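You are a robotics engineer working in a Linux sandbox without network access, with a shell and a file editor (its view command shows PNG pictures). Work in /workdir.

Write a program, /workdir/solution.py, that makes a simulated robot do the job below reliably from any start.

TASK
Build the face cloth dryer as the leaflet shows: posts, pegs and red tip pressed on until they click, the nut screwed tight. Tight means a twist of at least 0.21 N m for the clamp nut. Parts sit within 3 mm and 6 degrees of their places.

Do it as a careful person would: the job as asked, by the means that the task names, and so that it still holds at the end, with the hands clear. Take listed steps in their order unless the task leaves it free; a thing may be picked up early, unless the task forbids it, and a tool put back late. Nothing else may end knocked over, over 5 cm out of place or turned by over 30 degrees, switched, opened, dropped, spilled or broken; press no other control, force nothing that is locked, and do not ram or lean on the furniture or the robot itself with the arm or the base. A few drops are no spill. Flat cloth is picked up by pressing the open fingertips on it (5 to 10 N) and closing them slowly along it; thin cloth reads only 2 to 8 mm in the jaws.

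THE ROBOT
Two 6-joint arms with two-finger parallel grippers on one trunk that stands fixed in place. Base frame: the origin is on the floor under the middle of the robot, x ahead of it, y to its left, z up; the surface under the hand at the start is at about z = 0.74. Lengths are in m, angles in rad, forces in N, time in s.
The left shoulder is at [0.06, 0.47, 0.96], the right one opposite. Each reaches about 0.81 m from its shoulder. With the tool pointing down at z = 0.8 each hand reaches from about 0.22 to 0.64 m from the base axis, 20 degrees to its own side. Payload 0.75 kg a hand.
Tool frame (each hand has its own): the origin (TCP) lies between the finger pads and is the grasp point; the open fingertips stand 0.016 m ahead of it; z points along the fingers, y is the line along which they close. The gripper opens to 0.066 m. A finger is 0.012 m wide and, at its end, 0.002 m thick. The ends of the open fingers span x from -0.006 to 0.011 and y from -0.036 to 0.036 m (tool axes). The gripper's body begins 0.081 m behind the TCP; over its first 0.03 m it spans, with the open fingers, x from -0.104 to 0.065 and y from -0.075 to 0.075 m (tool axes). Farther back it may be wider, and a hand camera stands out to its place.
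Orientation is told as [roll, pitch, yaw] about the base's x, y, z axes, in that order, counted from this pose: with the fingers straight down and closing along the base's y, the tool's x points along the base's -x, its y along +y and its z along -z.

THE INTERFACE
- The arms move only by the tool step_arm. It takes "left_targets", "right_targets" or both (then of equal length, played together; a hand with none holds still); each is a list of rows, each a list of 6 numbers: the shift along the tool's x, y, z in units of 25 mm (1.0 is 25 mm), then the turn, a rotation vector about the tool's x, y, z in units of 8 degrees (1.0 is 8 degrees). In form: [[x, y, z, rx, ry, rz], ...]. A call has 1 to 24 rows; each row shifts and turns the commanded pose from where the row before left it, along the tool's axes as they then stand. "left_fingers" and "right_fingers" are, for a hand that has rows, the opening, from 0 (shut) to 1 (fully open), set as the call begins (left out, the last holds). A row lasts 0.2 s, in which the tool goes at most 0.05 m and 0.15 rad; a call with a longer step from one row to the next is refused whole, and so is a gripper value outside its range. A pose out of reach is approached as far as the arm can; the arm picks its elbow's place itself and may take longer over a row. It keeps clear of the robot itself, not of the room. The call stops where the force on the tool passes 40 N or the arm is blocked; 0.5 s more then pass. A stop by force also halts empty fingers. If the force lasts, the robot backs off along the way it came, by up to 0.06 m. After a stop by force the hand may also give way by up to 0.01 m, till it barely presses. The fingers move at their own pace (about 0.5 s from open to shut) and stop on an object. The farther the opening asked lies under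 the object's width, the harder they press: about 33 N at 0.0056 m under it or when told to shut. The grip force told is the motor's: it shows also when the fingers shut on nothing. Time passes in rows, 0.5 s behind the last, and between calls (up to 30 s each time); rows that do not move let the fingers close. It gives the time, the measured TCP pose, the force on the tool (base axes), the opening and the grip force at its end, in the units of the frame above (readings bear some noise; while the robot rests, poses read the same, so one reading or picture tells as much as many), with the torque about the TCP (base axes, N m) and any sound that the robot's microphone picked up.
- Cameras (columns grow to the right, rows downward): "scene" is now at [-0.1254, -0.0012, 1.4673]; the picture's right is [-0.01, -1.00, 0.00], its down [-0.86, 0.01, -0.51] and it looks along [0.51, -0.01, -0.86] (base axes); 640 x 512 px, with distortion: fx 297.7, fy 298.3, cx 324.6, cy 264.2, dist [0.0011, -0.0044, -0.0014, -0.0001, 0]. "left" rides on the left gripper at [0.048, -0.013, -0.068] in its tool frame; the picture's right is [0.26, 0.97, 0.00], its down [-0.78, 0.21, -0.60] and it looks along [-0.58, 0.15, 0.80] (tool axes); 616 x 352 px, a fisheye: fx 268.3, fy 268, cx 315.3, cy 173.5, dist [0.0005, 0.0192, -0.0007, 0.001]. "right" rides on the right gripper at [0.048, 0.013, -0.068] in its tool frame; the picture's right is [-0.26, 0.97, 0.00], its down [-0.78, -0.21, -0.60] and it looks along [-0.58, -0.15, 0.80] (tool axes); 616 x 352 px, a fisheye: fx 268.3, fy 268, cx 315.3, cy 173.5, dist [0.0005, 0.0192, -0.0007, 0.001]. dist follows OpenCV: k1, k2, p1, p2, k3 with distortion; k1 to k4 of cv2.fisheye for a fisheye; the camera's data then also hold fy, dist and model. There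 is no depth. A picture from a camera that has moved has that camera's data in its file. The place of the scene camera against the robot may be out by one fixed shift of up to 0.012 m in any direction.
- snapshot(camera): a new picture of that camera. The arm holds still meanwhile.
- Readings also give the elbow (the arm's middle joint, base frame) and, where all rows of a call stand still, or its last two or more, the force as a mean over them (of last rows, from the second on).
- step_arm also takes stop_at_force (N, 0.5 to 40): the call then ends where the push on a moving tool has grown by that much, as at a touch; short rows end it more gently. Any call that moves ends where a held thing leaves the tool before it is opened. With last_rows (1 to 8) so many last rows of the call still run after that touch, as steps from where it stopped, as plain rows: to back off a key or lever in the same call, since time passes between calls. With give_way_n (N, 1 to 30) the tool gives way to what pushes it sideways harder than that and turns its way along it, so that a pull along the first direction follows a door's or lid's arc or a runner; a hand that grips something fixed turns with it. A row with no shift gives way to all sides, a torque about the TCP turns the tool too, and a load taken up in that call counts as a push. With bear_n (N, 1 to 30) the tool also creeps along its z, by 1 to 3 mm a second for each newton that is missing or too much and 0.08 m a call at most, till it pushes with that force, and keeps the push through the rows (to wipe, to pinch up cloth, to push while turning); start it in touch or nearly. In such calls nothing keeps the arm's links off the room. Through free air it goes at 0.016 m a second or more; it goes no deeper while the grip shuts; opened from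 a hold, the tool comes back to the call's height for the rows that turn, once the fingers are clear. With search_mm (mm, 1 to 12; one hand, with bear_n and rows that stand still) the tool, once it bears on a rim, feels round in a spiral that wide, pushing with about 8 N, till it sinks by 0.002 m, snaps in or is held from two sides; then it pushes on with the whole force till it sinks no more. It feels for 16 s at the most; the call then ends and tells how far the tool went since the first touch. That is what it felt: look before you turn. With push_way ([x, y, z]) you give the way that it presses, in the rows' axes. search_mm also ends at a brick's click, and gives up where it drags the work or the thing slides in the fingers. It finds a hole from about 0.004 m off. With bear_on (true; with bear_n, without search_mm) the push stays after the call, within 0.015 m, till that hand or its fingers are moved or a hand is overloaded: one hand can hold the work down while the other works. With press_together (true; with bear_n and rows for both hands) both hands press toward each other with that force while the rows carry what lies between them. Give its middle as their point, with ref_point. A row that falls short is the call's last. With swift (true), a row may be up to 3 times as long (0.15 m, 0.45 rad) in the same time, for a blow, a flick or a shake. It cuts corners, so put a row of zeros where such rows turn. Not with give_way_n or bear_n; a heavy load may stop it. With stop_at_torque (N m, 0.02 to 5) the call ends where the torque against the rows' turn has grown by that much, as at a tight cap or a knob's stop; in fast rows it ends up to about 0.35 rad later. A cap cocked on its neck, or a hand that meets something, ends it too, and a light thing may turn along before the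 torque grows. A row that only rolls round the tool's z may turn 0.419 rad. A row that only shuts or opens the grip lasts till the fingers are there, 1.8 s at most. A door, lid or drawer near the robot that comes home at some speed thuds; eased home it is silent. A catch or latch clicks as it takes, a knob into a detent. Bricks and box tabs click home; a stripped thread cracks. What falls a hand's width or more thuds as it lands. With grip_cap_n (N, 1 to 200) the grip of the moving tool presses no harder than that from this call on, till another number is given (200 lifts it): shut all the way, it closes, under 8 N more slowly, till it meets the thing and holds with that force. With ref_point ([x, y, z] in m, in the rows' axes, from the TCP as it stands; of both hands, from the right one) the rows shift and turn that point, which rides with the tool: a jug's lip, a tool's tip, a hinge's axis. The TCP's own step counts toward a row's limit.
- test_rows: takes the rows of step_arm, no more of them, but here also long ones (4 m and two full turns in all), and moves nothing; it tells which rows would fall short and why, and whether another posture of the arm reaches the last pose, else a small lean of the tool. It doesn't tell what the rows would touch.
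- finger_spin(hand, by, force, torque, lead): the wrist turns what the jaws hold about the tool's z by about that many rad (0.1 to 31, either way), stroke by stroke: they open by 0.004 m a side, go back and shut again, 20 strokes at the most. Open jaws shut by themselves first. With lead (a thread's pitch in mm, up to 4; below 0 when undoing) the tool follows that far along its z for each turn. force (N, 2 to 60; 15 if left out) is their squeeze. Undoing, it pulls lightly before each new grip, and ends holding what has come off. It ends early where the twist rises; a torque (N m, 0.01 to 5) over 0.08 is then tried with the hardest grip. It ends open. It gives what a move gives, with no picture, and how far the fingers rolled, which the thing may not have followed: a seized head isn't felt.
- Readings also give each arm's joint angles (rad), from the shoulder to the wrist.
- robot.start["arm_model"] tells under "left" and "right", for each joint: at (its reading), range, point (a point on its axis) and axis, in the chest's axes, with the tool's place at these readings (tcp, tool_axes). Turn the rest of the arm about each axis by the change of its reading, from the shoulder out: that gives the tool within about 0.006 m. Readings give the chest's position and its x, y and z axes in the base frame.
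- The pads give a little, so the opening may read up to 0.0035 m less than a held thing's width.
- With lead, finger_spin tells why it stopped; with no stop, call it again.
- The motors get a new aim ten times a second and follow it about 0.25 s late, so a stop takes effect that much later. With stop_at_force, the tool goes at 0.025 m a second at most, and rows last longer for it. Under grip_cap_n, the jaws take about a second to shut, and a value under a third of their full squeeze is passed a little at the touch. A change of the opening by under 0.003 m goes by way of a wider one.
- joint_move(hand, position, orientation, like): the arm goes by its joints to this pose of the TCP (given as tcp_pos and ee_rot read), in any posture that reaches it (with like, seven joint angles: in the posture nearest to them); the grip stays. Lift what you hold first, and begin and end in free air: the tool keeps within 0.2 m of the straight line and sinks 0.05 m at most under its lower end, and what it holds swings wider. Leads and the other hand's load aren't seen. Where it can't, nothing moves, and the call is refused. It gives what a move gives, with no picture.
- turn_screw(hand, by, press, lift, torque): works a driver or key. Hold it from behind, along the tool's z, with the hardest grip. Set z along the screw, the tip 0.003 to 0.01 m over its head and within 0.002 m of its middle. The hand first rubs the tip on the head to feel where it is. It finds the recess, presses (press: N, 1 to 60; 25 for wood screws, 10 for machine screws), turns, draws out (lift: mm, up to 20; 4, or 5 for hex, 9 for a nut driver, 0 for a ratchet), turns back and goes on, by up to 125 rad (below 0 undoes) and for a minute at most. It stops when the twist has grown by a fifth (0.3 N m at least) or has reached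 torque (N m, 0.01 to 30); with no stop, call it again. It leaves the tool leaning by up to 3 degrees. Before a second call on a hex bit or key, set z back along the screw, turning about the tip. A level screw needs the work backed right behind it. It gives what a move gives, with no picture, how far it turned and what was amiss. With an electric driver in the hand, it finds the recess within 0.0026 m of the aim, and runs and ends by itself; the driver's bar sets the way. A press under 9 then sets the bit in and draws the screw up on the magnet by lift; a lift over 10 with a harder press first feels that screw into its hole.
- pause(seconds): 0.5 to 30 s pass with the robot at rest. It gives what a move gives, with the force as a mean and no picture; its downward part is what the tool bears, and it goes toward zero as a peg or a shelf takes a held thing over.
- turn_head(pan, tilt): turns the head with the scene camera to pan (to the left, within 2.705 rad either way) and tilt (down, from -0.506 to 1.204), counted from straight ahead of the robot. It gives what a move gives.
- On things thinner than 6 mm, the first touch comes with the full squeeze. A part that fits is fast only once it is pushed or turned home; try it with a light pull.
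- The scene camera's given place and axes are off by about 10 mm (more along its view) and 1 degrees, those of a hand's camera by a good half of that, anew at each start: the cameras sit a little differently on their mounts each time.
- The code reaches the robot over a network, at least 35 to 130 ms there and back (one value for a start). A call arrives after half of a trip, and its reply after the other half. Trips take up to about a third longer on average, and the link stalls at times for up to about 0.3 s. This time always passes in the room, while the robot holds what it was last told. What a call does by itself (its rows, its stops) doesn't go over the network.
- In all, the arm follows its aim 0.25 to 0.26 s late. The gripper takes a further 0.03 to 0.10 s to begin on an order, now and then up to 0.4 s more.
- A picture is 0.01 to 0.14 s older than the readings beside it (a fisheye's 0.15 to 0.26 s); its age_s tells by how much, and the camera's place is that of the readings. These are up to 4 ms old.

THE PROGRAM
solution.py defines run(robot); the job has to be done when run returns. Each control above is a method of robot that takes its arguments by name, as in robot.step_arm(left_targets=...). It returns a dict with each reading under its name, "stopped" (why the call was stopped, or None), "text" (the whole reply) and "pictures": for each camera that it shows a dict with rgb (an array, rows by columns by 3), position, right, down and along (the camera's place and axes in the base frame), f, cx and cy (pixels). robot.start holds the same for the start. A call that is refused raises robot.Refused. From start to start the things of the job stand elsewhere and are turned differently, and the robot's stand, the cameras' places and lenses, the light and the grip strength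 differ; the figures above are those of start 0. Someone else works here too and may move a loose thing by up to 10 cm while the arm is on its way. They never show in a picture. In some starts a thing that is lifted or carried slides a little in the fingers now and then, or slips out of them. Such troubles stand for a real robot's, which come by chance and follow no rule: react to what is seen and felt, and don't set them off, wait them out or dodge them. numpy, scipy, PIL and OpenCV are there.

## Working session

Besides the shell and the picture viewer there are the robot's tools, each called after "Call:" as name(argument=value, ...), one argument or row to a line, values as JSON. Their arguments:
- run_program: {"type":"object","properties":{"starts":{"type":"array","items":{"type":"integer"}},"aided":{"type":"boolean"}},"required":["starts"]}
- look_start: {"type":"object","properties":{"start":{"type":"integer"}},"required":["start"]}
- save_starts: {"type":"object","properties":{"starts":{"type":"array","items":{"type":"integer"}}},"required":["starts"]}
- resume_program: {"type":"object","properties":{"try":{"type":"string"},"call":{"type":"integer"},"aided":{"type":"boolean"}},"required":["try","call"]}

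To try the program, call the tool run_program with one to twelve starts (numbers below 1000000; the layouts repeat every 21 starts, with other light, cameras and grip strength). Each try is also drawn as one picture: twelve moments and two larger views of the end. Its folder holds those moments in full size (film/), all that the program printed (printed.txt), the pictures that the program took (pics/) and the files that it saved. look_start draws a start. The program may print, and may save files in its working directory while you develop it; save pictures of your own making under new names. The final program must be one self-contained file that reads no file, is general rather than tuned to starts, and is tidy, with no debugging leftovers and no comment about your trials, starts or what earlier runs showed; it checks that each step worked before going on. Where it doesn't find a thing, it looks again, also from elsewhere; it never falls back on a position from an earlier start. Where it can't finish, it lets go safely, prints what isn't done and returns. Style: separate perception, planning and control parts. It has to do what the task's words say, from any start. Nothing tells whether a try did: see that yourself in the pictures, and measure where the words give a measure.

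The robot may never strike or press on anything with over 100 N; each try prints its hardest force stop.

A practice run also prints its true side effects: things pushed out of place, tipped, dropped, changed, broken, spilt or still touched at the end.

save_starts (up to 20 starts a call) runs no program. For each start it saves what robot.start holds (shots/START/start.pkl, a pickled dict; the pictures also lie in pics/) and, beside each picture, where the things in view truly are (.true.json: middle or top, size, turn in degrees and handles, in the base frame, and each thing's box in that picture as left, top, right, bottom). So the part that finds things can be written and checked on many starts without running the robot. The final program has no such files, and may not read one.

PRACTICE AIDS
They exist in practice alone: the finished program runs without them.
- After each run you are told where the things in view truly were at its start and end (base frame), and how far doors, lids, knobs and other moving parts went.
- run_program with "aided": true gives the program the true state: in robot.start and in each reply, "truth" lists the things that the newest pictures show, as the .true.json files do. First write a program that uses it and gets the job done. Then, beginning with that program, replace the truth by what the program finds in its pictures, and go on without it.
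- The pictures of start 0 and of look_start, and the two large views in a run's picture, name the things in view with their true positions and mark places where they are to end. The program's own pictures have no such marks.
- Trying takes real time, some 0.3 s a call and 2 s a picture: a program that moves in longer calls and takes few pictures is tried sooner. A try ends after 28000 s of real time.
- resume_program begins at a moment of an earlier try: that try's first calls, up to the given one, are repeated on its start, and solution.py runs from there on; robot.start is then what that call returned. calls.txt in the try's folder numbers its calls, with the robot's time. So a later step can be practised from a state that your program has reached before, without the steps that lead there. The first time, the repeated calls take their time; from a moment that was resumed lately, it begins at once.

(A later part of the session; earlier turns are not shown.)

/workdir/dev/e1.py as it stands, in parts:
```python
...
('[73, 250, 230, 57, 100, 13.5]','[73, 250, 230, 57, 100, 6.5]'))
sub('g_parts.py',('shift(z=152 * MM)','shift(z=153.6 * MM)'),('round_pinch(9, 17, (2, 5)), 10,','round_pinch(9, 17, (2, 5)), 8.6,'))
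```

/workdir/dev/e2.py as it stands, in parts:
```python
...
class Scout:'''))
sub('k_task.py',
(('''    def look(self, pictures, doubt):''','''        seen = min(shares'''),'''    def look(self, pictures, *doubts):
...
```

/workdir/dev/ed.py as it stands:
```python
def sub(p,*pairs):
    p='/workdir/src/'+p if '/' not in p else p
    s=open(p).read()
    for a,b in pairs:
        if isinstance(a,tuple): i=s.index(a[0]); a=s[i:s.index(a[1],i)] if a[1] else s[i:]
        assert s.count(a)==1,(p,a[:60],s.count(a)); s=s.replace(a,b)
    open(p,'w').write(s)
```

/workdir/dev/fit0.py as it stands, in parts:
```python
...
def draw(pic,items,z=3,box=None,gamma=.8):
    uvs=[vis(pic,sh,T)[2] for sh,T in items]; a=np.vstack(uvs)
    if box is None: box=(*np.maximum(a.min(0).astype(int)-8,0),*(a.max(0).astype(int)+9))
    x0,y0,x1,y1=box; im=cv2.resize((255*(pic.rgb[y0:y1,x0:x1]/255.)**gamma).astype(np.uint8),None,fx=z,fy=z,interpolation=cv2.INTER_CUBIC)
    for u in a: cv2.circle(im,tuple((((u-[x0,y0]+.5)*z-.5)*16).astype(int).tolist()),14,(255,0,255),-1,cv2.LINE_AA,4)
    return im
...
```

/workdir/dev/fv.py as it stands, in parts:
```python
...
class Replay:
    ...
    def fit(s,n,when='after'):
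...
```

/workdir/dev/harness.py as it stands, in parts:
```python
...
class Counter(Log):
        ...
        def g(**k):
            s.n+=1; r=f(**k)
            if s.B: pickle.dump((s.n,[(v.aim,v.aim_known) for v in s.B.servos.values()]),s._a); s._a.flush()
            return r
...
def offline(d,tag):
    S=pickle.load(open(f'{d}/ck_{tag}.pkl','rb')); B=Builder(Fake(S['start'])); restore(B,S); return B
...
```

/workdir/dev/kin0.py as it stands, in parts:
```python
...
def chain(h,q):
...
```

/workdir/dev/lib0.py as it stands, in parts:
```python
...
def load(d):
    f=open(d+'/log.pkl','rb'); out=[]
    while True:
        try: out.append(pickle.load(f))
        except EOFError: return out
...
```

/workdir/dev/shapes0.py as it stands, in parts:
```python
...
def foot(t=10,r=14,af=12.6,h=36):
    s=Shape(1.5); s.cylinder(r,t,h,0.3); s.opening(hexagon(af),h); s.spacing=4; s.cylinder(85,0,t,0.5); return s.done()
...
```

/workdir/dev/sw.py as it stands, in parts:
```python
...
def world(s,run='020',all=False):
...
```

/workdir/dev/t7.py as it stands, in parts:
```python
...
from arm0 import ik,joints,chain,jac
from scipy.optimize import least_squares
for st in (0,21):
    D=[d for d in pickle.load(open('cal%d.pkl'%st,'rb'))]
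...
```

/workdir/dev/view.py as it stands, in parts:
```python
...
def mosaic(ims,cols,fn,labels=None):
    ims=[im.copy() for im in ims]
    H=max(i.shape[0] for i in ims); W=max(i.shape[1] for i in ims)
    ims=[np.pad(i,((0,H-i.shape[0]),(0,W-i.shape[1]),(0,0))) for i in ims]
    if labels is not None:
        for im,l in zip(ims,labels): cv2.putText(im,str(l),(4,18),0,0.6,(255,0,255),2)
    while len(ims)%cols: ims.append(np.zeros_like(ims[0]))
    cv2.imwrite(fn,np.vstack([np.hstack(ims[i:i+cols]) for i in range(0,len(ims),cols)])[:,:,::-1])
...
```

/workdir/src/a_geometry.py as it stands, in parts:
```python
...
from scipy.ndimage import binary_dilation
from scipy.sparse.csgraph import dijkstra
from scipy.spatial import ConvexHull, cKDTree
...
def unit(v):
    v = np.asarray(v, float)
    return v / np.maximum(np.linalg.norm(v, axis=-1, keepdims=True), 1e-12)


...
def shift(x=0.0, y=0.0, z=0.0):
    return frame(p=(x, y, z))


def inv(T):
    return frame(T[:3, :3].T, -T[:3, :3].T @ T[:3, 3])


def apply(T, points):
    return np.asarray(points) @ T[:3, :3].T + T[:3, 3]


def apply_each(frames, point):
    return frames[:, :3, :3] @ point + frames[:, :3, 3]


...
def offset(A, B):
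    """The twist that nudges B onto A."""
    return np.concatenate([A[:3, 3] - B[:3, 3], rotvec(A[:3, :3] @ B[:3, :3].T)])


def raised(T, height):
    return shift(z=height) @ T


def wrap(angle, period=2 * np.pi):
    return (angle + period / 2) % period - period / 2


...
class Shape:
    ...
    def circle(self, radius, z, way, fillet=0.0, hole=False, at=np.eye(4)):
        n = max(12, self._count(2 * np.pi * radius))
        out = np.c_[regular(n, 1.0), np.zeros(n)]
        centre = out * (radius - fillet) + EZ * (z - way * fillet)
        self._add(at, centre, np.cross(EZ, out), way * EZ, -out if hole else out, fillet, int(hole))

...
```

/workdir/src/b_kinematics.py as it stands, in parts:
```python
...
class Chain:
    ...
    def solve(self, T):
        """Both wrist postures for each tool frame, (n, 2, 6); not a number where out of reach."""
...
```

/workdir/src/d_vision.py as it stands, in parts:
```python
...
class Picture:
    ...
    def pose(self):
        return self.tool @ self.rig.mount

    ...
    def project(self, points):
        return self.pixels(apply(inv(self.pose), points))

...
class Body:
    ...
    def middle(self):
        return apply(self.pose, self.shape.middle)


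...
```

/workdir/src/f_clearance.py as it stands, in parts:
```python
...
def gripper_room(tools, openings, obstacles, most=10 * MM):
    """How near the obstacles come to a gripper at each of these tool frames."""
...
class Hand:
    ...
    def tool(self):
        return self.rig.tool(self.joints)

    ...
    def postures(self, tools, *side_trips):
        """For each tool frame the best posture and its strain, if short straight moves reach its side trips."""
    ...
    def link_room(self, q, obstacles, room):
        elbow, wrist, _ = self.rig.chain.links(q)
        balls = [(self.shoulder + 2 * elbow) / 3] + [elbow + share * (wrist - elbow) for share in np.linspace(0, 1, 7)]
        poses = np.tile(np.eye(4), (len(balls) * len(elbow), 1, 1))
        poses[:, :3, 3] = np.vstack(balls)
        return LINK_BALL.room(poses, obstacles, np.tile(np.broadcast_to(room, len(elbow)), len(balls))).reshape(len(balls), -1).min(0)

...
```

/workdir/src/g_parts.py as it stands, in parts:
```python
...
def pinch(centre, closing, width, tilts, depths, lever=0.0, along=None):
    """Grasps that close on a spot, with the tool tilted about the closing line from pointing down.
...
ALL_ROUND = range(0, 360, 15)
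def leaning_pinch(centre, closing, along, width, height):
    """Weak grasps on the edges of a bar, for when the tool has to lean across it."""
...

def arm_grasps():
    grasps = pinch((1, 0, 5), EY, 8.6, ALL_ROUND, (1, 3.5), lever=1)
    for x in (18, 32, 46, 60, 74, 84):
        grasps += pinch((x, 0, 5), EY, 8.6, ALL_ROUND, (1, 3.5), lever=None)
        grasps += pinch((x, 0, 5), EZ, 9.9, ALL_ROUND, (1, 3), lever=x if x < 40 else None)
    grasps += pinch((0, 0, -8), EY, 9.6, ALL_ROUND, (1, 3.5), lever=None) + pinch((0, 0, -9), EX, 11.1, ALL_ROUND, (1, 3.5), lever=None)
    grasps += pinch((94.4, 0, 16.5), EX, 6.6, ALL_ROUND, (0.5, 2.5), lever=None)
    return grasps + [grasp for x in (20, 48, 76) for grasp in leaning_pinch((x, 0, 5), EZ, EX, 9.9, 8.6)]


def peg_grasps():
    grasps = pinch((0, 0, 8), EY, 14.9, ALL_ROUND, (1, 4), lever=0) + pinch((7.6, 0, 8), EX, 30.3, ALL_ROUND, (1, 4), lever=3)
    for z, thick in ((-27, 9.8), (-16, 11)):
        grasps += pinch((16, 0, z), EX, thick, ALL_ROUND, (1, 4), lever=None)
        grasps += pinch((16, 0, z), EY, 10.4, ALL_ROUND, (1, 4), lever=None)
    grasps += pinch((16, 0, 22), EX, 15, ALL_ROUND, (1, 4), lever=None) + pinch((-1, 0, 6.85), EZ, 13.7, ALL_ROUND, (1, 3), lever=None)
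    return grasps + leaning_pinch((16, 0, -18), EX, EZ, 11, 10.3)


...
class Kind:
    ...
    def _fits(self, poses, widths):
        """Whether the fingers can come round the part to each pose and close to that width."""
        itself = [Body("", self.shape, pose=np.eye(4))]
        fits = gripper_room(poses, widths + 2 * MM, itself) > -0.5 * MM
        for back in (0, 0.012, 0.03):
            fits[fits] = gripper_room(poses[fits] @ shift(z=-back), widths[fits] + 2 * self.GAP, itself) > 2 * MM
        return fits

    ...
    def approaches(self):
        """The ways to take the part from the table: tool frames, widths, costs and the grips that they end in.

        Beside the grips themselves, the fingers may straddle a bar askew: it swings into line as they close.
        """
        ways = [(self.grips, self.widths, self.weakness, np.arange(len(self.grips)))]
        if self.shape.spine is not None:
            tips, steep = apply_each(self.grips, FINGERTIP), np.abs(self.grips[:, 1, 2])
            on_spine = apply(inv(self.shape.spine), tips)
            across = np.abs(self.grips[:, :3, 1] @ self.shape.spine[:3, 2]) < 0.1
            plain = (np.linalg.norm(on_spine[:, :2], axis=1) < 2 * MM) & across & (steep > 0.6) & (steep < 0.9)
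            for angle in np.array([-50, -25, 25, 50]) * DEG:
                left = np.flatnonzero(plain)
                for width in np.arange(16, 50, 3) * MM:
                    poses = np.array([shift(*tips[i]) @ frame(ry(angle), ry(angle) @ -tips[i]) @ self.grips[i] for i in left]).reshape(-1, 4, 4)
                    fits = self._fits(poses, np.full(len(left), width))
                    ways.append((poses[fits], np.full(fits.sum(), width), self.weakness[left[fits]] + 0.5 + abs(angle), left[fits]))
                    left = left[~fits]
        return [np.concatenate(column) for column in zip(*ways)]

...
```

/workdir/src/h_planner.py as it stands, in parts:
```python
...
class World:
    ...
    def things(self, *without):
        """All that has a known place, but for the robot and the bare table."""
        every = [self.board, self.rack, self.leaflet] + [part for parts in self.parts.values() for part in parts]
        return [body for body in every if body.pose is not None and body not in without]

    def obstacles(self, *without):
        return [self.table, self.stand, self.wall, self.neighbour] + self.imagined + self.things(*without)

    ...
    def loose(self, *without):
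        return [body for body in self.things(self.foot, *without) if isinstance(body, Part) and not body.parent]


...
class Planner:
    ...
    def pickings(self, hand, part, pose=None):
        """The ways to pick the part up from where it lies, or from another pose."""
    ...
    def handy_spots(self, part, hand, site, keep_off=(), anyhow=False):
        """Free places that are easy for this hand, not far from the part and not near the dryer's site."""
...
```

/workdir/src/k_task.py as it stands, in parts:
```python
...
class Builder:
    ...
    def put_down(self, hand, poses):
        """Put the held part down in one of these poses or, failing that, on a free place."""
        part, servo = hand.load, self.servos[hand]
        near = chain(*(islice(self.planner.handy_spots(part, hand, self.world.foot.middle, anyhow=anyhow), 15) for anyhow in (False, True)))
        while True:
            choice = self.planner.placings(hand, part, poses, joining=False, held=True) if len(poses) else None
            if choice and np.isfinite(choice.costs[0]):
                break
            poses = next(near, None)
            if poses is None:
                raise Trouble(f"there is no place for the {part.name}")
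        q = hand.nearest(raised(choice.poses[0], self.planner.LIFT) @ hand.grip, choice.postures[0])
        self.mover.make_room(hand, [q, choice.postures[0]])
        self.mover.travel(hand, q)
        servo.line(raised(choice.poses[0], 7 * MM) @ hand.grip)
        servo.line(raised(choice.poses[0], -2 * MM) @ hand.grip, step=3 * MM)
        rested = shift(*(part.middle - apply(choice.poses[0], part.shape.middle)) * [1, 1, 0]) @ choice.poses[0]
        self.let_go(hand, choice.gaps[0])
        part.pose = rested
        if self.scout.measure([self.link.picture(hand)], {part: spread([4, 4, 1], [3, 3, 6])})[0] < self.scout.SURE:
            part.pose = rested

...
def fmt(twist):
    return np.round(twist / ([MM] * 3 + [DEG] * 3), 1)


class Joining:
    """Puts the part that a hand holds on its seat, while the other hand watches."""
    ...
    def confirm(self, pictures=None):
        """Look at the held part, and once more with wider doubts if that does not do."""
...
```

```bash
cd /workdir/dev; cat > e3.py <<'E'
from ed import sub
sub('a_geometry.py',('from scipy.sparse.csgraph','from scipy.optimize import least_squares\nfrom scipy.sparse.csgraph'))
sub('k_task.py',('''        near = chain(*(islice(self.planner.handy_spots(part, hand, self.world.foot.middle, anyhow=anyhow), 15) for anyhow in (False, True)))
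''','''        near = (spot for anyhow in (False, True)
                for spot in islice(self.planner.handy_spots(part, hand, self.world.foot.middle, anyhow=anyhow), 15))
'''))
E
python e3.py; cat > t94.py <<'E'
"""t94.py RUN n... : redo Joining.confirm on logged pictures, carrying the grip over"""
from fv import *
R=Replay(sys.argv[1]); B=R.B; W=B.world; grip=None; ims=[]; lab=[]
core.note=lambda *w:print('     ',*w)
for n in map(int,sys.argv[2:]):
    f,pics,(part,g)=R.fit(n,'after'); h=next(h for h in W.hands if h.load is part)
    places=[(p,s) for nm,u,ss in STEPS if nm==part.name for p in W.parts[u] if p.pose is not None for s in ss]
    par,seat=min(places,key=lambda x:np.linalg.norm((x[0].pose@x[1])[:3,3]-part.pose[:3,3]))
    old=offset(inv(g.pose@inv(g.members[0].pose)@par.pose@seat)@part.pose,np.eye(4))
    f,pics,_=R.fit(n,'before')
    if grip is not None and abs(n-last)<15: h.grip=grip; part.pose=h.tool@inv(grip)
    J=Joining.__new__(Joining); J.builder,J.hand,J.part,J.kind,J.world,J.parent,J.seat,J.watched,J.aside=B,h,part,part.kind,W,par,seat,len(pics)>1,np.zeros(2)
    print(n,'old',np.round(f['r'],2),fmt(old))
    try: J.confirm(pics)
    except Trouble as e: print(e)
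    grip,last=h.grip,n
    for p in pics:
        c=p.project(apply(part.pose,np.array([0,0,-.008]))[None])[0].astype(int); c=np.clip(c,55,p.size-55)
        ims.append(draw(p,[part,par],380,(c[0]-55,c[1]-55,c[0]+55,c[1]+55),gamma=.7,others=W.things())); lab.append(n)
mosaic(ims[:8],4,'/workdir/v/a.png',lab[:8])
E
python t94.py 027_start1 352 354 360 494 497 506; python t94.py 027_start0 735 738;  python t94.py 027_start3 582 585 594 604
```

```text
352 old [0.9  0.78] [ 3.8 -1.7 43.2 -7.1 -3.3  0.1]
        fits [0.71 0.78] [0.71 0.79]
        joint [0.71 0.78] [ 0.2  0.2  0.1 -1.3 -0.6 -0.6] [ 0.5 -3.9 -3.5 -0.6 -0.  -0.1] astray [ 1.9 -1.1 41.3 -0.1  1.  -0.7]
354 old [0.86 0.74] [ 0.2 -1.6 24.4  0.4 -2.8  1. ]
        fits [0.67 0.74] [0.67 0.75]
        joint [0.67 0.74] [ 0.1 -0.1  0.  -0.5 -0.3  0.1] [-0.  -1.2  0.5 -0.6 -0.5 -0.4] astray [-2.  -0.8 22.6  7.2  4.3  0.1]
360 old [0.78 0.67] [ 1.6 -1.4 23.7  0.5  0.4 -2.2]
        fits [0.6  0.71] [0.64 0.7 ]
        joint [0.6  0.71] [ 0.1  0.   0.1  0.3  0.1 -0. ] [ 1.8 -0.6  0.7 -0.4 -0.6  1.9] astray [-0.9 -0.4 21.5  7.5  6.  -3.1]
494 old [0.64 0.78] [ 2.8 -2.9 39.6 -7.   0.6  0.7]
        fits [0.65 0.8 ] [0.7 0.8]
        joint [0.7 0.8] [ 0.2  1.   0.7 -0.8 -0.6  0. ] [-0.2 -3.6 -2.2 -0.5 -0.2 -0.2] astray [ 2.6 -2.2 39.5 -0.4  0.5  0.5]
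497 old [0.65 0.76] [ 0.5 -2.2 22.6  0.3 -1.4  0.9]
        fits [0.62 0.76] [0.61 0.8 ]
        joint [0.62 0.76] [ 0.1 -0.2 -0.5 -0.3 -0.1 -0. ] [-0.5  1.3 -0.4  0.5  0.1 -0.5] astray [-0.4 -1.5 23.4  6.9  0.7  0.3]
506 old [0.59 0.77] [-0.4 -1.1 24.  -0.3  0.4 -2.6]
        fits [0.62 0.75] [0.61 0.75]
        joint [0.62 0.75] [ 0.1 -0.1 -0.   0.4  0.1 -0.2] [0.  0.1 0.5 0.2 0.1 1.8] astray [-0.8 -0.3 24.2  6.6  1.5 -2.9]
735 old [0.81 0.82] [ 0.8 -2.6 33.4  0.5 -1.1 -2. ]
        fits [0.8  0.82] [0.81 0.82]
        joint [0.8  0.82] [ 0.7  0.4 -0.4  0.7 -1.2 -0.8] [ 0.3 -0.7  0.1 -0.3 -0.2  1. ] astray [ 0.8 -2.6 33.5  0.1 -1.2 -2. ]
738 old [0.53 0.73] [ 1.4 -2.4 20.5  2.9 -7.7  1.2]
        fits [0.73 0.82] [0.73 0.83]
        joint [0.73 0.82] [ 0.3  0.3 -0.8  0.2 -0.3  0.7] [-0.1 -0.3 -1.1 -0.1  0.   0.3] astray [-0.8 -3.1 18.5 -0.7 -0.1  0.4]
582 old [0.48 0.71] [-1.2 -0.3 31.3  8.   0.7 -0.8]
        fits [0.62 0.68] [0.68 0.71]
        joint [0.68 0.71] [ 0.4  1.7 -3.6  0.9 -1.1 -0.1] [-0.8  0.9 -0.8  0.4  0.2  0.3] astray [-1.4 -0.9 30.2  0.8  0.2 -0.3]
585 old [0.52 0.7 ] [-1.1  0.2 21.8 -0.3  0.1  0.8]
        fits [0.7  0.77] [0.7  0.77]
        joint [0.7  0.77] [-0.   0.4 -0.   1.  -0.1  0.1] [-0.8 -0.4 -0.3 -0.3  0.1 -0. ] astray [-1.5 -0.7 21.4 -8.2  0.8  0.8]
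594 old [0.45 0.68] [ 0.3 -0.5 24.7 -0.8  1.4  0.9]
        fits [0.64 0.76] [0.62 0.77]
        joint [0.64 0.76] [ 0.2  0.5  0.6  1.5 -0.1 -0.5] [ 1.9  0.3 -0.2  0.  -0.4 -1.7] astray [-0.8 -1.4 23.3 -8.3  2.1  1.4]Traceback (most recent call last):
  File "/workdir/dev/t94.py", line 6, in <module>
    f,pics,(part,g)=R.fit(n,'after'); h=next(h for h in W.hands if h.load is part)
                    ~~~~~^^^^^^^^^^^
  File "/workdir/dev/fv.py", line 18, in fit
    f=next(f for f in s.F if f['n']==n); restore(s.B,f[when]); H=s.B.world.hands; pics=[]
StopIteration
```

View /workdir/v/a.png

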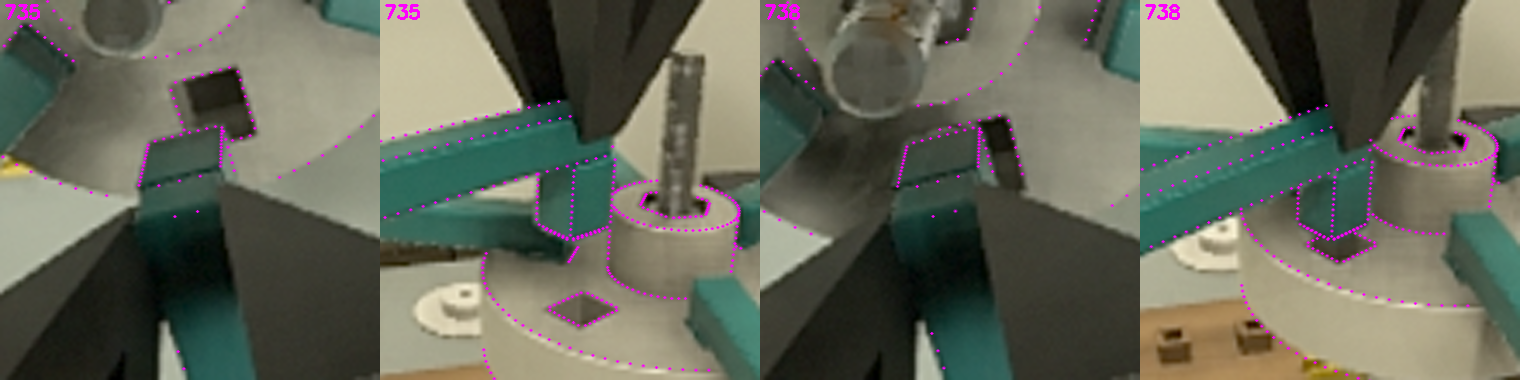

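```bash
cd /workdir/dev; cat > t95.py <<'E'
from harness import *
def probe(B,part):
    W=B.world; P=B.planner; kind=part.kind
    print(part.name,part.middle,'axes',part.pose[:3,:3].round(2).tolist(),'leaflet',W.leaflet.pose[:3,3],np.degrees(np.arctan2(*W.leaflet.pose[1::-1,0])).round())
    for h in W.hands:
        tools,widths,costs,_=kind.approaches; T=part.pose@tools
        q,s0=h.postures(T); q,s=h.postures(T,raised(T,P.LIFT),T@shift(z=-P.HOVER))
        up=apply_each(T,EZ*-.14)[:,2]>W.height+.04
        live=np.flatnonzero(np.isfinite(s)&up); print(' ',h.name,'dist %.3f'%np.linalg.norm((part.middle-h.shoulder)[:2]),'reach',(np.isfinite(s0)&up).sum(),'trips',len(live),'best %.2f'%P.pickings(h,part).costs.min())
        if len(live):
            rooms={b.name+str(i):gripper_room(T[live],widths[live]+4.6*MM,[b]) for i,b in enumerate(W.obstacles(part))}
            rooms={k:v for k,v in rooms.items() if v.min()<1*MM}; ok=np.ones(len(live),bool)
            print('    clear of',{k:int((v>.6*MM).sum()) for k,v in rooms.items()},'all',(np.min(list(rooms.values()),0)>.6*MM).sum() if rooms else '', 'links',(h.link_room(q[live],W.obstacles(*W.loose()),5*MM)>0).sum())
if __name__=='__main__':
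    B=offline('/workdir/runs/027_start1','trouble634')
    for p in B.world.parts['arm']:
        if not p.parent: probe(B,p)
    for s,name,at in ((10,'arm',(.73,-.22)),(12,'peg',(.75,-.55))):
        B=offline('/workdir/v','w%d'%s); probe(B,min([p for p in B.world.parts[name] if p.pose is not None],key=lambda p:np.linalg.norm(p.middle[:2]-at)))
E
python t95.py; grep -A12 "^def leaflet_shape" ../src/c_shapes.py; sed -n '1,/^class Hand/p' ../src/f_clearance.py | head -75
```

```text
arm [0.686 0.105 0.746] axes [[0.17, -0.02, -0.98], [-0.99, -0.0, -0.17], [0.0, 1.0, -0.02]] leaflet [ 0.663 -0.265  0.744] -0.0
  left dist 0.724 reach 13 trips 13 best inf
    clear of {'table0': 0, 'board4': 6} all 0 links 13
  right dist 0.850 reach 0 trips 0 best inf
arm [ 0.726 -0.224  0.745] axes [[0.5, -0.02, -0.87], [-0.87, -0.0, -0.5], [0.0, 1.0, -0.02]] leaflet [ 0.842 -0.265  0.744] -9.0
  left dist 0.962 reach 0 trips 0 best inf
  right dist 0.710 reach 26 trips 26 best inf
    clear of {'table0': 1, 'rack5': 4, 'arm14': 16, 'arm15': 21, 'peg21': 13, 'peg22': 23} all 0 links 25
peg [ 0.749 -0.548  0.745] axes [[-0.98, -0.12, 0.18], [0.18, 0.02, 0.98], [-0.12, 0.99, 0.0]] leaflet [ 0.83  -0.326  0.744] 8.0
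  left dist 1.229 reach 0 trips 0 best inf
  right dist 0.693 reach 34 trips 34 best inf
    clear of {'table0': 0, 'wall2': 31, 'rack5': 34, 'peg22': 31} all 0 links 34
def leaflet_shape(half=210.5, high=260, ridge=148, deep=175):
    """A card folded like a tent, with the middle of its front's lower edge at the origin."""
    s = Shape(6)
    s.prism(np.array([[0, 0], [deep, 0], [ridge, high]]), -half, half, at=frame(rx(np.pi / 2)))
    return s.done()


def slab_shape(*bounds):
    s = Shape(10)
    s.prism(rectangle(*bounds[:4]), *bounds[4:])
    return s.done()




# ======================================================================
# Planning: reach and clearance
# ======================================================================

class Cloud:
    """Balls that cover the skin of a rigid thing, in small groups for a quick first test."""

    def __init__(self, points, radii):
        groups = [np.arange(len(points))]
        while len(groups[0]) > 16:
            groups = [half for group in groups for half in
                      np.array_split(group[np.argsort(points[group, np.ptp(points[group], axis=0).argmax()])], 2)]
        index = np.array([np.resize(group, len(groups[0])) for group in groups])
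        self.points, self.radii = points[index], np.broadcast_to(radii, len(points))[index]
        self.centres = self.points.mean(1)
        self.bounds = (np.linalg.norm(self.points - self.centres[:, None], axis=2) + self.radii).max(1)

    def room(self, poses, obstacles, room):
        """The given room, or less where the obstacles come nearer. Deep overlaps are not told apart."""
        room = np.array(np.broadcast_to(room, len(poses)), float)
        if not len(poses):
            return room
        turns, places = poses[:, :3, :3].transpose(0, 2, 1), poses[:, None, :3, 3]
        centres = self.centres @ turns + places
        low, high = centres.min((0, 1)), centres.max((0, 1))
        for body in obstacles:
            shape, middle = body.shape, body.middle
            if np.maximum(low - middle, middle - high).max() > shape.radius + self.bounds.max() + room.max():
                continue
            back, live = inv(body.pose), np.flatnonzero(room > -4 * MM)
            local = apply(back, centres[live])
            gap = np.maximum(shape.low - local, local - shape.high).max(2) - self.bounds
            i, group = np.nonzero(gap < room[live, None])
            near = shape.distance(local[i, group]) - self.bounds[group] < room[live[i]]
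            i, group = live[i[near]], group[near]
            for part in range(0, len(i), 2000):
                k, g = i[part:part + 2000], group[part:part + 2000]
                points = apply(back, self.points[g] @ turns[k] + places[k]).reshape(-1, 3)
                np.minimum.at(room, k, (shape.distance(points).reshape(len(k), -1) - self.radii[g]).min(1))
        return room


def finger_cloud():
    fine, coarse = np.vstack(FINGER.skins(2.5 * MM)), np.vstack(FINGER.skins(7 * MM))
    points = np.vstack([fine[fine[:, 2] > -8 * MM], coarse[coarse[:, 2] <= -8 * MM]])
    return Cloud(points, 3 * MM * ramp(points[:, 2], 0, -50 * MM))


FINGER_CLOUD = finger_cloud()
PALM_CLOUD = Cloud(np.vstack(PALM.skins(16 * MM)), 8 * MM)
LINK_BALL = Cloud(np.zeros((1, 3)), 55 * MM)
FINGERTIP = np.array([3.3, 0, 16.6]) * MM
WIDE_OPEN = 66 * MM


def gripper_room(tools, openings, obstacles, most=10 * MM):
    """How near the obstacles come to a gripper at each of these tool frames."""
    aside = np.tile(np.eye(4), (len(tools), 1, 1))
    room = PALM_CLOUD.room(tools, obstacles, most)
    for side in (1, -1):
        aside[:, 1, 1], aside[:, 1, 3] = side, side * np.asarray(openings) / 2
        room = FINGER_CLOUD.room(tools @ aside, obstacles, room)
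    return room


def gripper_bodies(tool, opening):
    return [Body("palm", PALM, pose=tool)] + [Body("finger", FINGER, pose=tool @ side) for side in finger_frames(opening)]


class Hand:
```

```bash
cd /workdir/dev; cat > e4.py <<'E'
from ed import sub
sub('g_parts.py',
('''def arm_grasps():''','''def corner_pinch(centre, closing, width):
    """Shallow grasps with a corner of the fingertips, on a bar that lies on its side, for when the tool has to lean far along it."""
    return [grasp for lean, depth in ((35, -0.6), (45, -1.8), (54, -3.2)) for grasp in
            pinch(centre, closing, width, (lean, -lean, 180 + lean, 180 - lean), (depth,), lever=None, along=EY)]


def arm_grasps():'''),
('''    return grasps + [grasp for x in (20, 48, 76) for grasp in leaning_pinch((x, 0, 5), EZ, EX, 9.9, 8.6)]
''','''    for x in (20, 48, 76):
        grasps += leaning_pinch((x, 0, 5), EZ, EX, 9.9, 8.6) + corner_pinch((x, 0, 5), EZ, 9.9)
    return grasps
'''),
('''        grasps += pinch((16, 0, z), EX, thick, ALL_ROUND, (1, 4), lever=None)
''','''        grasps += pinch((16, 0, z), EX, thick, ALL_ROUND, (1, 4), lever=None) + corner_pinch((16, 0, z), EX, thick)
'''),
('(steep > 0.6) & (steep < 0.9)','(steep > 0.55) & (steep < 0.9)'))
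E
python e4.py; time python t95.py
```

```text
arm [0.686 0.105 0.746] axes [[0.17, -0.02, -0.98], [-0.99, -0.0, -0.17], [0.0, 1.0, -0.02]] leaflet [ 0.663 -0.265  0.744] -0.0
  left dist 0.724 reach 13 trips 13 best inf
    clear of {'table0': 0, 'board4': 6} all 0 links 13
  right dist 0.850 reach 0 trips 0 best inf
arm [ 0.726 -0.224  0.745] axes [[0.5, -0.02, -0.87], [-0.87, -0.0, -0.5], [0.0, 1.0, -0.02]] leaflet [ 0.842 -0.265  0.744] -9.0
  left dist 0.962 reach 0 trips 0 best inf
  right dist 0.710 reach 26 trips 26 best inf
    clear of {'table0': 1, 'rack5': 4, 'arm14': 16, 'arm15': 21, 'peg21': 13, 'peg22': 23} all 0 links 25
peg [ 0.749 -0.548  0.745] axes [[-0.98, -0.12, 0.18], [0.18, 0.02, 0.98], [-0.12, 0.99, 0.0]] leaflet [ 0.83  -0.326  0.744] 8.0
  left dist 1.229 reach 0 trips 0 best inf
  right dist 0.693 reach 46 trips 46 best inf
    clear of {'table0': 1, 'wall2': 43, 'rack5': 46, 'peg22': 42} all 1 links 46
real	0m6.891s
user	0m6.450s
sys	0m0.192s
```

```bash
cd /workdir/dev; cat > t96.py <<'E'
from harness import *
B=offline('/workdir/runs/027_start1','trouble634'); W=B.world
part=[p for p in W.parts['arm'] if not p.parent][0]; kind=part.kind; h=W.hands[0]
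tools,widths,costs,idx=kind.approaches; print(len(kind.grips),len(tools),len(arm_grasps()))
c=corner_pinch((20,0,5),EZ,9.9); P=np.array([x[0] for x in c]); print(kind._fits(P,np.full(len(P),9.9*MM)))
T=part.pose@tools; q,s=h.postures(T); both=wrap(h.rig.chain.solve(shift(*-h.rig.errors[6:9])@T)-h.rig.errors[:6])
print(h.rig.errors)
for i in np.flatnonzero((T[:,2,2]<-.5)&(T[:,:2,2]@unit(np.array([.864,-.504]))>.6))[:30]:
    print(i,idx[i],'w%.0f'%(widths[i]/MM),T[i,:3,2].round(2),(apply(tools[i],FINGERTIP)/MM).round(1),both[i,0].round(2),'%.2f'%s[i],'%.1f'%(gripper_room(T[i:i+1],widths[i:i+1],[W.table])[0]/MM))
E
python t96.py
```

```text
1395 2405 2184
[ True  True False False False False  True  True  True  True False False False False  True  True  True  True False False False False  True  True]
[ 0.011  0.001 -0.012 -0.04   0.007 -0.011 -0.     0.001 -0.001  0.009 -0.003 -0.008 -0.001 -0.008 -0.007]
1112 1112 w12 [ 0.4  -0.65 -0.65] [20.  0.  5.] [-0.37  1.17  0.86 -0.93  0.59  1.9 ] 0.65 -0.0
1244 1244 w12 [ 0.4  -0.65 -0.65] [48.  0.  5.] [-0.41  1.26  0.69 -0.83  0.62 -1.38] inf -16.2
1245 1245 w12 [ 0.4  -0.65 -0.65] [48.  0.  5.] [-0.41  1.26  0.69 -0.81  0.62  1.74] inf -0.0
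1374 1374 w12 [ 0.4  -0.65 -0.65] [76.  0.  5.] [-0.45  1.41  0.39 -0.66  0.7  -1.61] inf -16.2
1375 1375 w12 [ 0.4  -0.65 -0.65] [76.  0.  5.] [-0.45  1.41  0.36 -0.64  0.71  1.51] inf -0.0
2025 1242 w16 [ 0.57 -0.22 -0.79] [48.  0.  5.] [-0.58  1.24  0.62  0.24  0.64 -2.75] inf 0.2
2026 1243 w16 [ 0.57 -0.22 -0.79] [48.  0.  5.] [-0.58  1.28  0.54  0.23  0.69  0.4 ] inf 0.2
2059 1372 w16 [ 0.57 -0.22 -0.79] [76.  0.  5.] [-0.61   nan   nan   nan   nan   nan] inf 0.2
2060 1373 w16 [ 0.57 -0.22 -0.79] [76.  0.  5.] [-0.62   nan   nan   nan   nan   nan] inf 0.2
2092 1111 w19 [ 0.57 -0.22 -0.79] [20.  0.  5.] [-0.55  1.15  0.81  0.23  0.55  0.42] 0.54 -0.4
2108 1215 w19 [ 0.54 -0.49 -0.68] [48.  0.  5.] [-0.49  1.17  0.85 -0.49  0.37  1.01] 0.59 0.1
2111 1244 w19 [ 0.64 -0.43 -0.64] [48.  0.  5.] [-0.52  1.13  0.97 -0.29  0.18 -2.22] 0.72 -17.7
2112 1245 w19 [ 0.64 -0.43 -0.64] [48.  0.  5.] [-0.53  1.13  0.95 -0.23  0.2   0.86] 0.67 -1.3
2119 1260 w19 [ 0.42 -0.58 -0.7 ] [46.7  1.3  5. ] [-0.44  1.24  0.68 -0.62  0.61  0.98] inf 3.2
2131 1349 w19 [ 0.54 -0.49 -0.68] [76.  0.  5.] [-0.53  1.27  0.63 -0.33  0.46  0.81] inf 0.1
2135 1374 w19 [ 0.64 -0.43 -0.64] [76.  0.  5.] [-0.56  1.22  0.79 -0.07  0.26 -2.46] inf -17.7
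2136 1375 w19 [ 0.64 -0.43 -0.64] [76.  0.  5.] [-0.57  1.22  0.76 -0.05  0.29  0.66] inf -1.3
2140 1389 w19 [ 0.42 -0.58 -0.7 ] [74.7  1.3  5. ] [-0.48  1.44  0.27 -0.45  0.76  0.75] inf 3.2
2142 494 w22 [ 0.42 -0.58 -0.7 ] [46.7 -0.7  5. ] [-0.44  1.25  0.67 -0.62  0.6   0.98] inf 1.2
2144 648 w22 [ 0.42 -0.58 -0.7 ] [60.7 -0.7  5. ] [-0.46  1.31  0.54 -0.55  0.65  0.89] inf 1.2
2146 777 w22 [ 0.42 -0.58 -0.7 ] [74.7 -0.7  5. ] [-0.48  1.46  0.24 -0.44  0.77  0.74] inf 1.2
2162 1214 w22 [ 0.54 -0.49 -0.68] [48.  0.  5.] [-0.48  1.16  0.88 -0.53  0.36 -2.09] 0.59 -14.0
2167 1268 w22 [ 0.48 -0.66 -0.58] [45.4  1.9  5. ] [-0.42  1.19  0.87 -1.1   0.47  1.47] inf 0.3
2172 1348 w22 [ 0.54 -0.49 -0.68] [76.  0.  5.] [-0.52  1.26  0.68 -0.36  0.43 -2.29] inf -14.0
2174 1394 w22 [ 0.48 -0.66 -0.58] [73.4  1.9  5. ] [-0.46  1.28  0.68 -0.93  0.49  1.25] inf 0.3
2180 1259 w25 [ 0.42 -0.58 -0.7 ] [46.7  1.3  5. ] [-0.43  1.23  0.72 -0.65  0.58 -2.12] inf -7.9
2182 1388 w25 [ 0.42 -0.58 -0.7 ] [74.7  1.3  5. ] [-0.47  1.37  0.43 -0.5   0.68 -2.32] inf -7.9
2188 493 w28 [ 0.42 -0.58 -0.7 ] [46.7 -0.7  5. ] [-0.43  1.23  0.72 -0.65  0.58 -2.12] inf -9.9
2190 647 w28 [ 0.42 -0.58 -0.7 ] [60.7 -0.7  5. ] [-0.45  1.29  0.6  -0.58  0.62 -2.21] inf -9.9
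2192 776 w28 [ 0.42 -0.58 -0.7 ] [74.7 -0.7  5. ] [-0.47  1.37  0.43 -0.5   0.68 -2.32] inf -9.8
```

```bash
cd /workdir/dev; cat > e5.py <<'E'
from ed import sub
sub('g_parts.py',
('np.array([-50, -25, 25, 50]) * DEG','np.array([-52, -40, -25, 25, 40, 52]) * DEG'),('np.arange(16, 50, 3) * MM','np.arange(16, 57, 4) * MM'),
('''    for x in (20, 48, 76):
        grasps += leaning_pinch((x, 0, 5), EZ, EX, 9.9, 8.6) + corner_pinch((x, 0, 5), EZ, 9.9)
    return grasps
''','''    grasps += [grasp for x in (18, 32, 48, 64, 80) for grasp in corner_pinch((x, 0, 5), EZ, 9.9)]
    return grasps + [grasp for x in (20, 48, 76) for grasp in leaning_pinch((x, 0, 5), EZ, EX, 9.9, 8.6)]
'''))
E
python e5.py; time python t95.py | grep -v axes; sed -n '/^def finger_shape/,/^$/p;/^FINGER\b/,/^$/p;/^PALM\b/,/^$/p' ../src/*.py | head -30
```

```text
  left dist 0.724 reach 21 trips 21 best 2.21
    clear of {'table0': 2, 'board4': 8} all 2 links 21
  right dist 0.850 reach 0 trips 0 best inf
  left dist 0.962 reach 0 trips 0 best inf
  right dist 0.710 reach 39 trips 39 best inf
    clear of {'table0': 1, 'rack5': 8, 'arm14': 27, 'arm15': 30, 'peg21': 20, 'peg22': 35, 'peg23': 38} all 0 links 38
  left dist 1.229 reach 0 trips 0 best inf
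  right dist 0.693 reach 63 trips 63 best inf
    clear of {'table0': 0, 'wall2': 60, 'rack5': 59, 'peg22': 55} all 0 links 63
def finger_shape(zt=16.6, a0=-1.6, a1=8.3, a2=0.07, a3=1.4, d0=-19.2, d1=17.6, d2=5, d3=22.8):
    """The finger on the tool's +y side, with its tip's inner face at y = 0."""
    s = Shape(1.0)
    s.loft([(-31, rectangle(d0, d1, d2, d3)), (zt, rectangle(a0, a1, a2, a3))], rims=(1,))
    s.solid([[x, y, z] for z, xs, ys in ((-31, (-19.3, 17), (5, 22.8)), (-55, (-28, 20), (7, 29)),
                                         (-73, (-25, 20), (5, 32))) for x in xs for y in ys])
    bump = np.vstack([regular(12, 10.0) + [19, -48], [[17, -30]]])
    s.solid([[x, y, z] for x, z in bump for y in (6, 23 if z > -35 else 27.5)])
    return s.done()

FINGER = finger_shape()
FINGER_SKINS = FINGER.skins(3 * MM)
PALM = palm_shape()
PALM = palm_shape()
LINK = slab_shape(-40, 40, -40, 40, -30, 330)
LINK = slab_shape(-40, 40, -40, 40, -30, 330)


real	0m8.804s
user	0m8.171s
sys	0m0.157s
```

```bash
cd /workdir/dev; cat > t97.py <<'E'
from harness import *
def topview(B,extra=(),z=520):
    W=B.world; im=np.full((int(.75*z),int(1.35*z),3),230,np.uint8)
    px=lambda p:np.c_[(.68-p[:,1])*z,(.95-p[:,0])*z].astype(np.int32)
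    C=dict(wood=(190,150,100),teal=(0,140,130),yellow=(220,190,0),white=(255,255,255),dark=(50,50,50),red=(220,0,0))
    cv2.polylines(im,[px(apply(W.table.pose,np.array([[0,1.2,0],[0,0,0],[.8,0,0]])))],False,(0,0,0))
    for b in list(W.things())+list(extra):
        for c in sorted(b.shape.corners,key=lambda c:c[:,2].max()):
            H=cv2.convexHull(px(apply(b.pose,c))); cv2.fillPoly(im,[H],(255,0,255) if b in extra else C.get(b.colour,(150,150,150))); cv2.polylines(im,[H],True,(90,90,90))
    for h in W.hands:
        for r in (.68,.74): cv2.circle(im,tuple(px(h.shoulder[None])[0].tolist()),int(r*z),(0,0,255))
    return im
if __name__=='__main__':
    mosaic([topview(offline('/workdir/v','w%s'%s)) for s in sys.argv[1:]],2,'/workdir/v/a.png',sys.argv[1:])
E
python t97.py 1 10 12 9; python - <<'E'
import json,glob,numpy as np
for s in range(20):
    t=json.load(open(f'/workdir/shots/{s}/pics/000_scene.true.json')); t=t if isinstance(t,list) else t.get('things',t)
    far=[]
    for x in t:
        m=np.array(x['middle']); d=min(np.hypot(m[0]-.06,m[1]-y) for y in(.47,-.47))
        if d>.675: far.append('%s %.3f (%.2f,%.2f)'%(x['name'],d,m[0],m[1]))
    print(s,far)
E
```

```text
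Traceback (most recent call last):
  File "<stdin>", line 6, in <module>
KeyError: 'middle'
```

View /workdir/v/a.png

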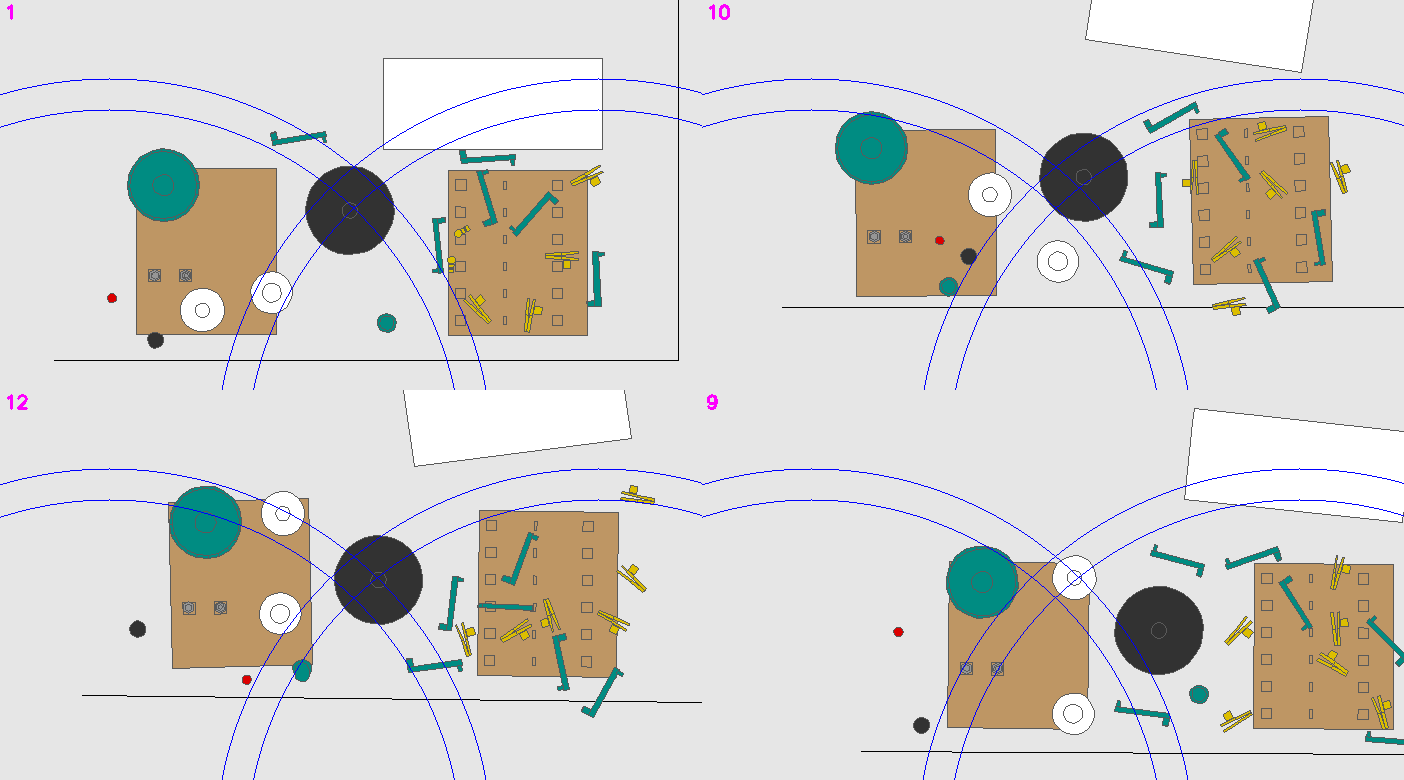

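```bash
cd /workdir; ls; wc -l src/*; ls runs | tail -12; cat solution.py
```

```text
dev
pics
runs
shots
solution.py
src
start0
v
   346 src/a_geometry.py
    72 src/b_kinematics.py
   179 src/c_shapes.py
   484 src/d_vision.py
   291 src/e_search.py
   191 src/f_clearance.py
   169 src/g_parts.py
   390 src/h_planner.py
   318 src/i_control.py
   241 src/j_scout.py
   606 src/k_task.py
  3287 total
025_start2
025_start4
025_start5
025_start6
026_start2
026_start4
026_start5
026_start6
027_start0
027_start1
027_start3
027_start7
import sys; sys.path.insert(0,'/workdir/dev')
from harness import *
def run(robot):
    Builder.PATIENCE=5
    stages(robot, limit=2600)
```

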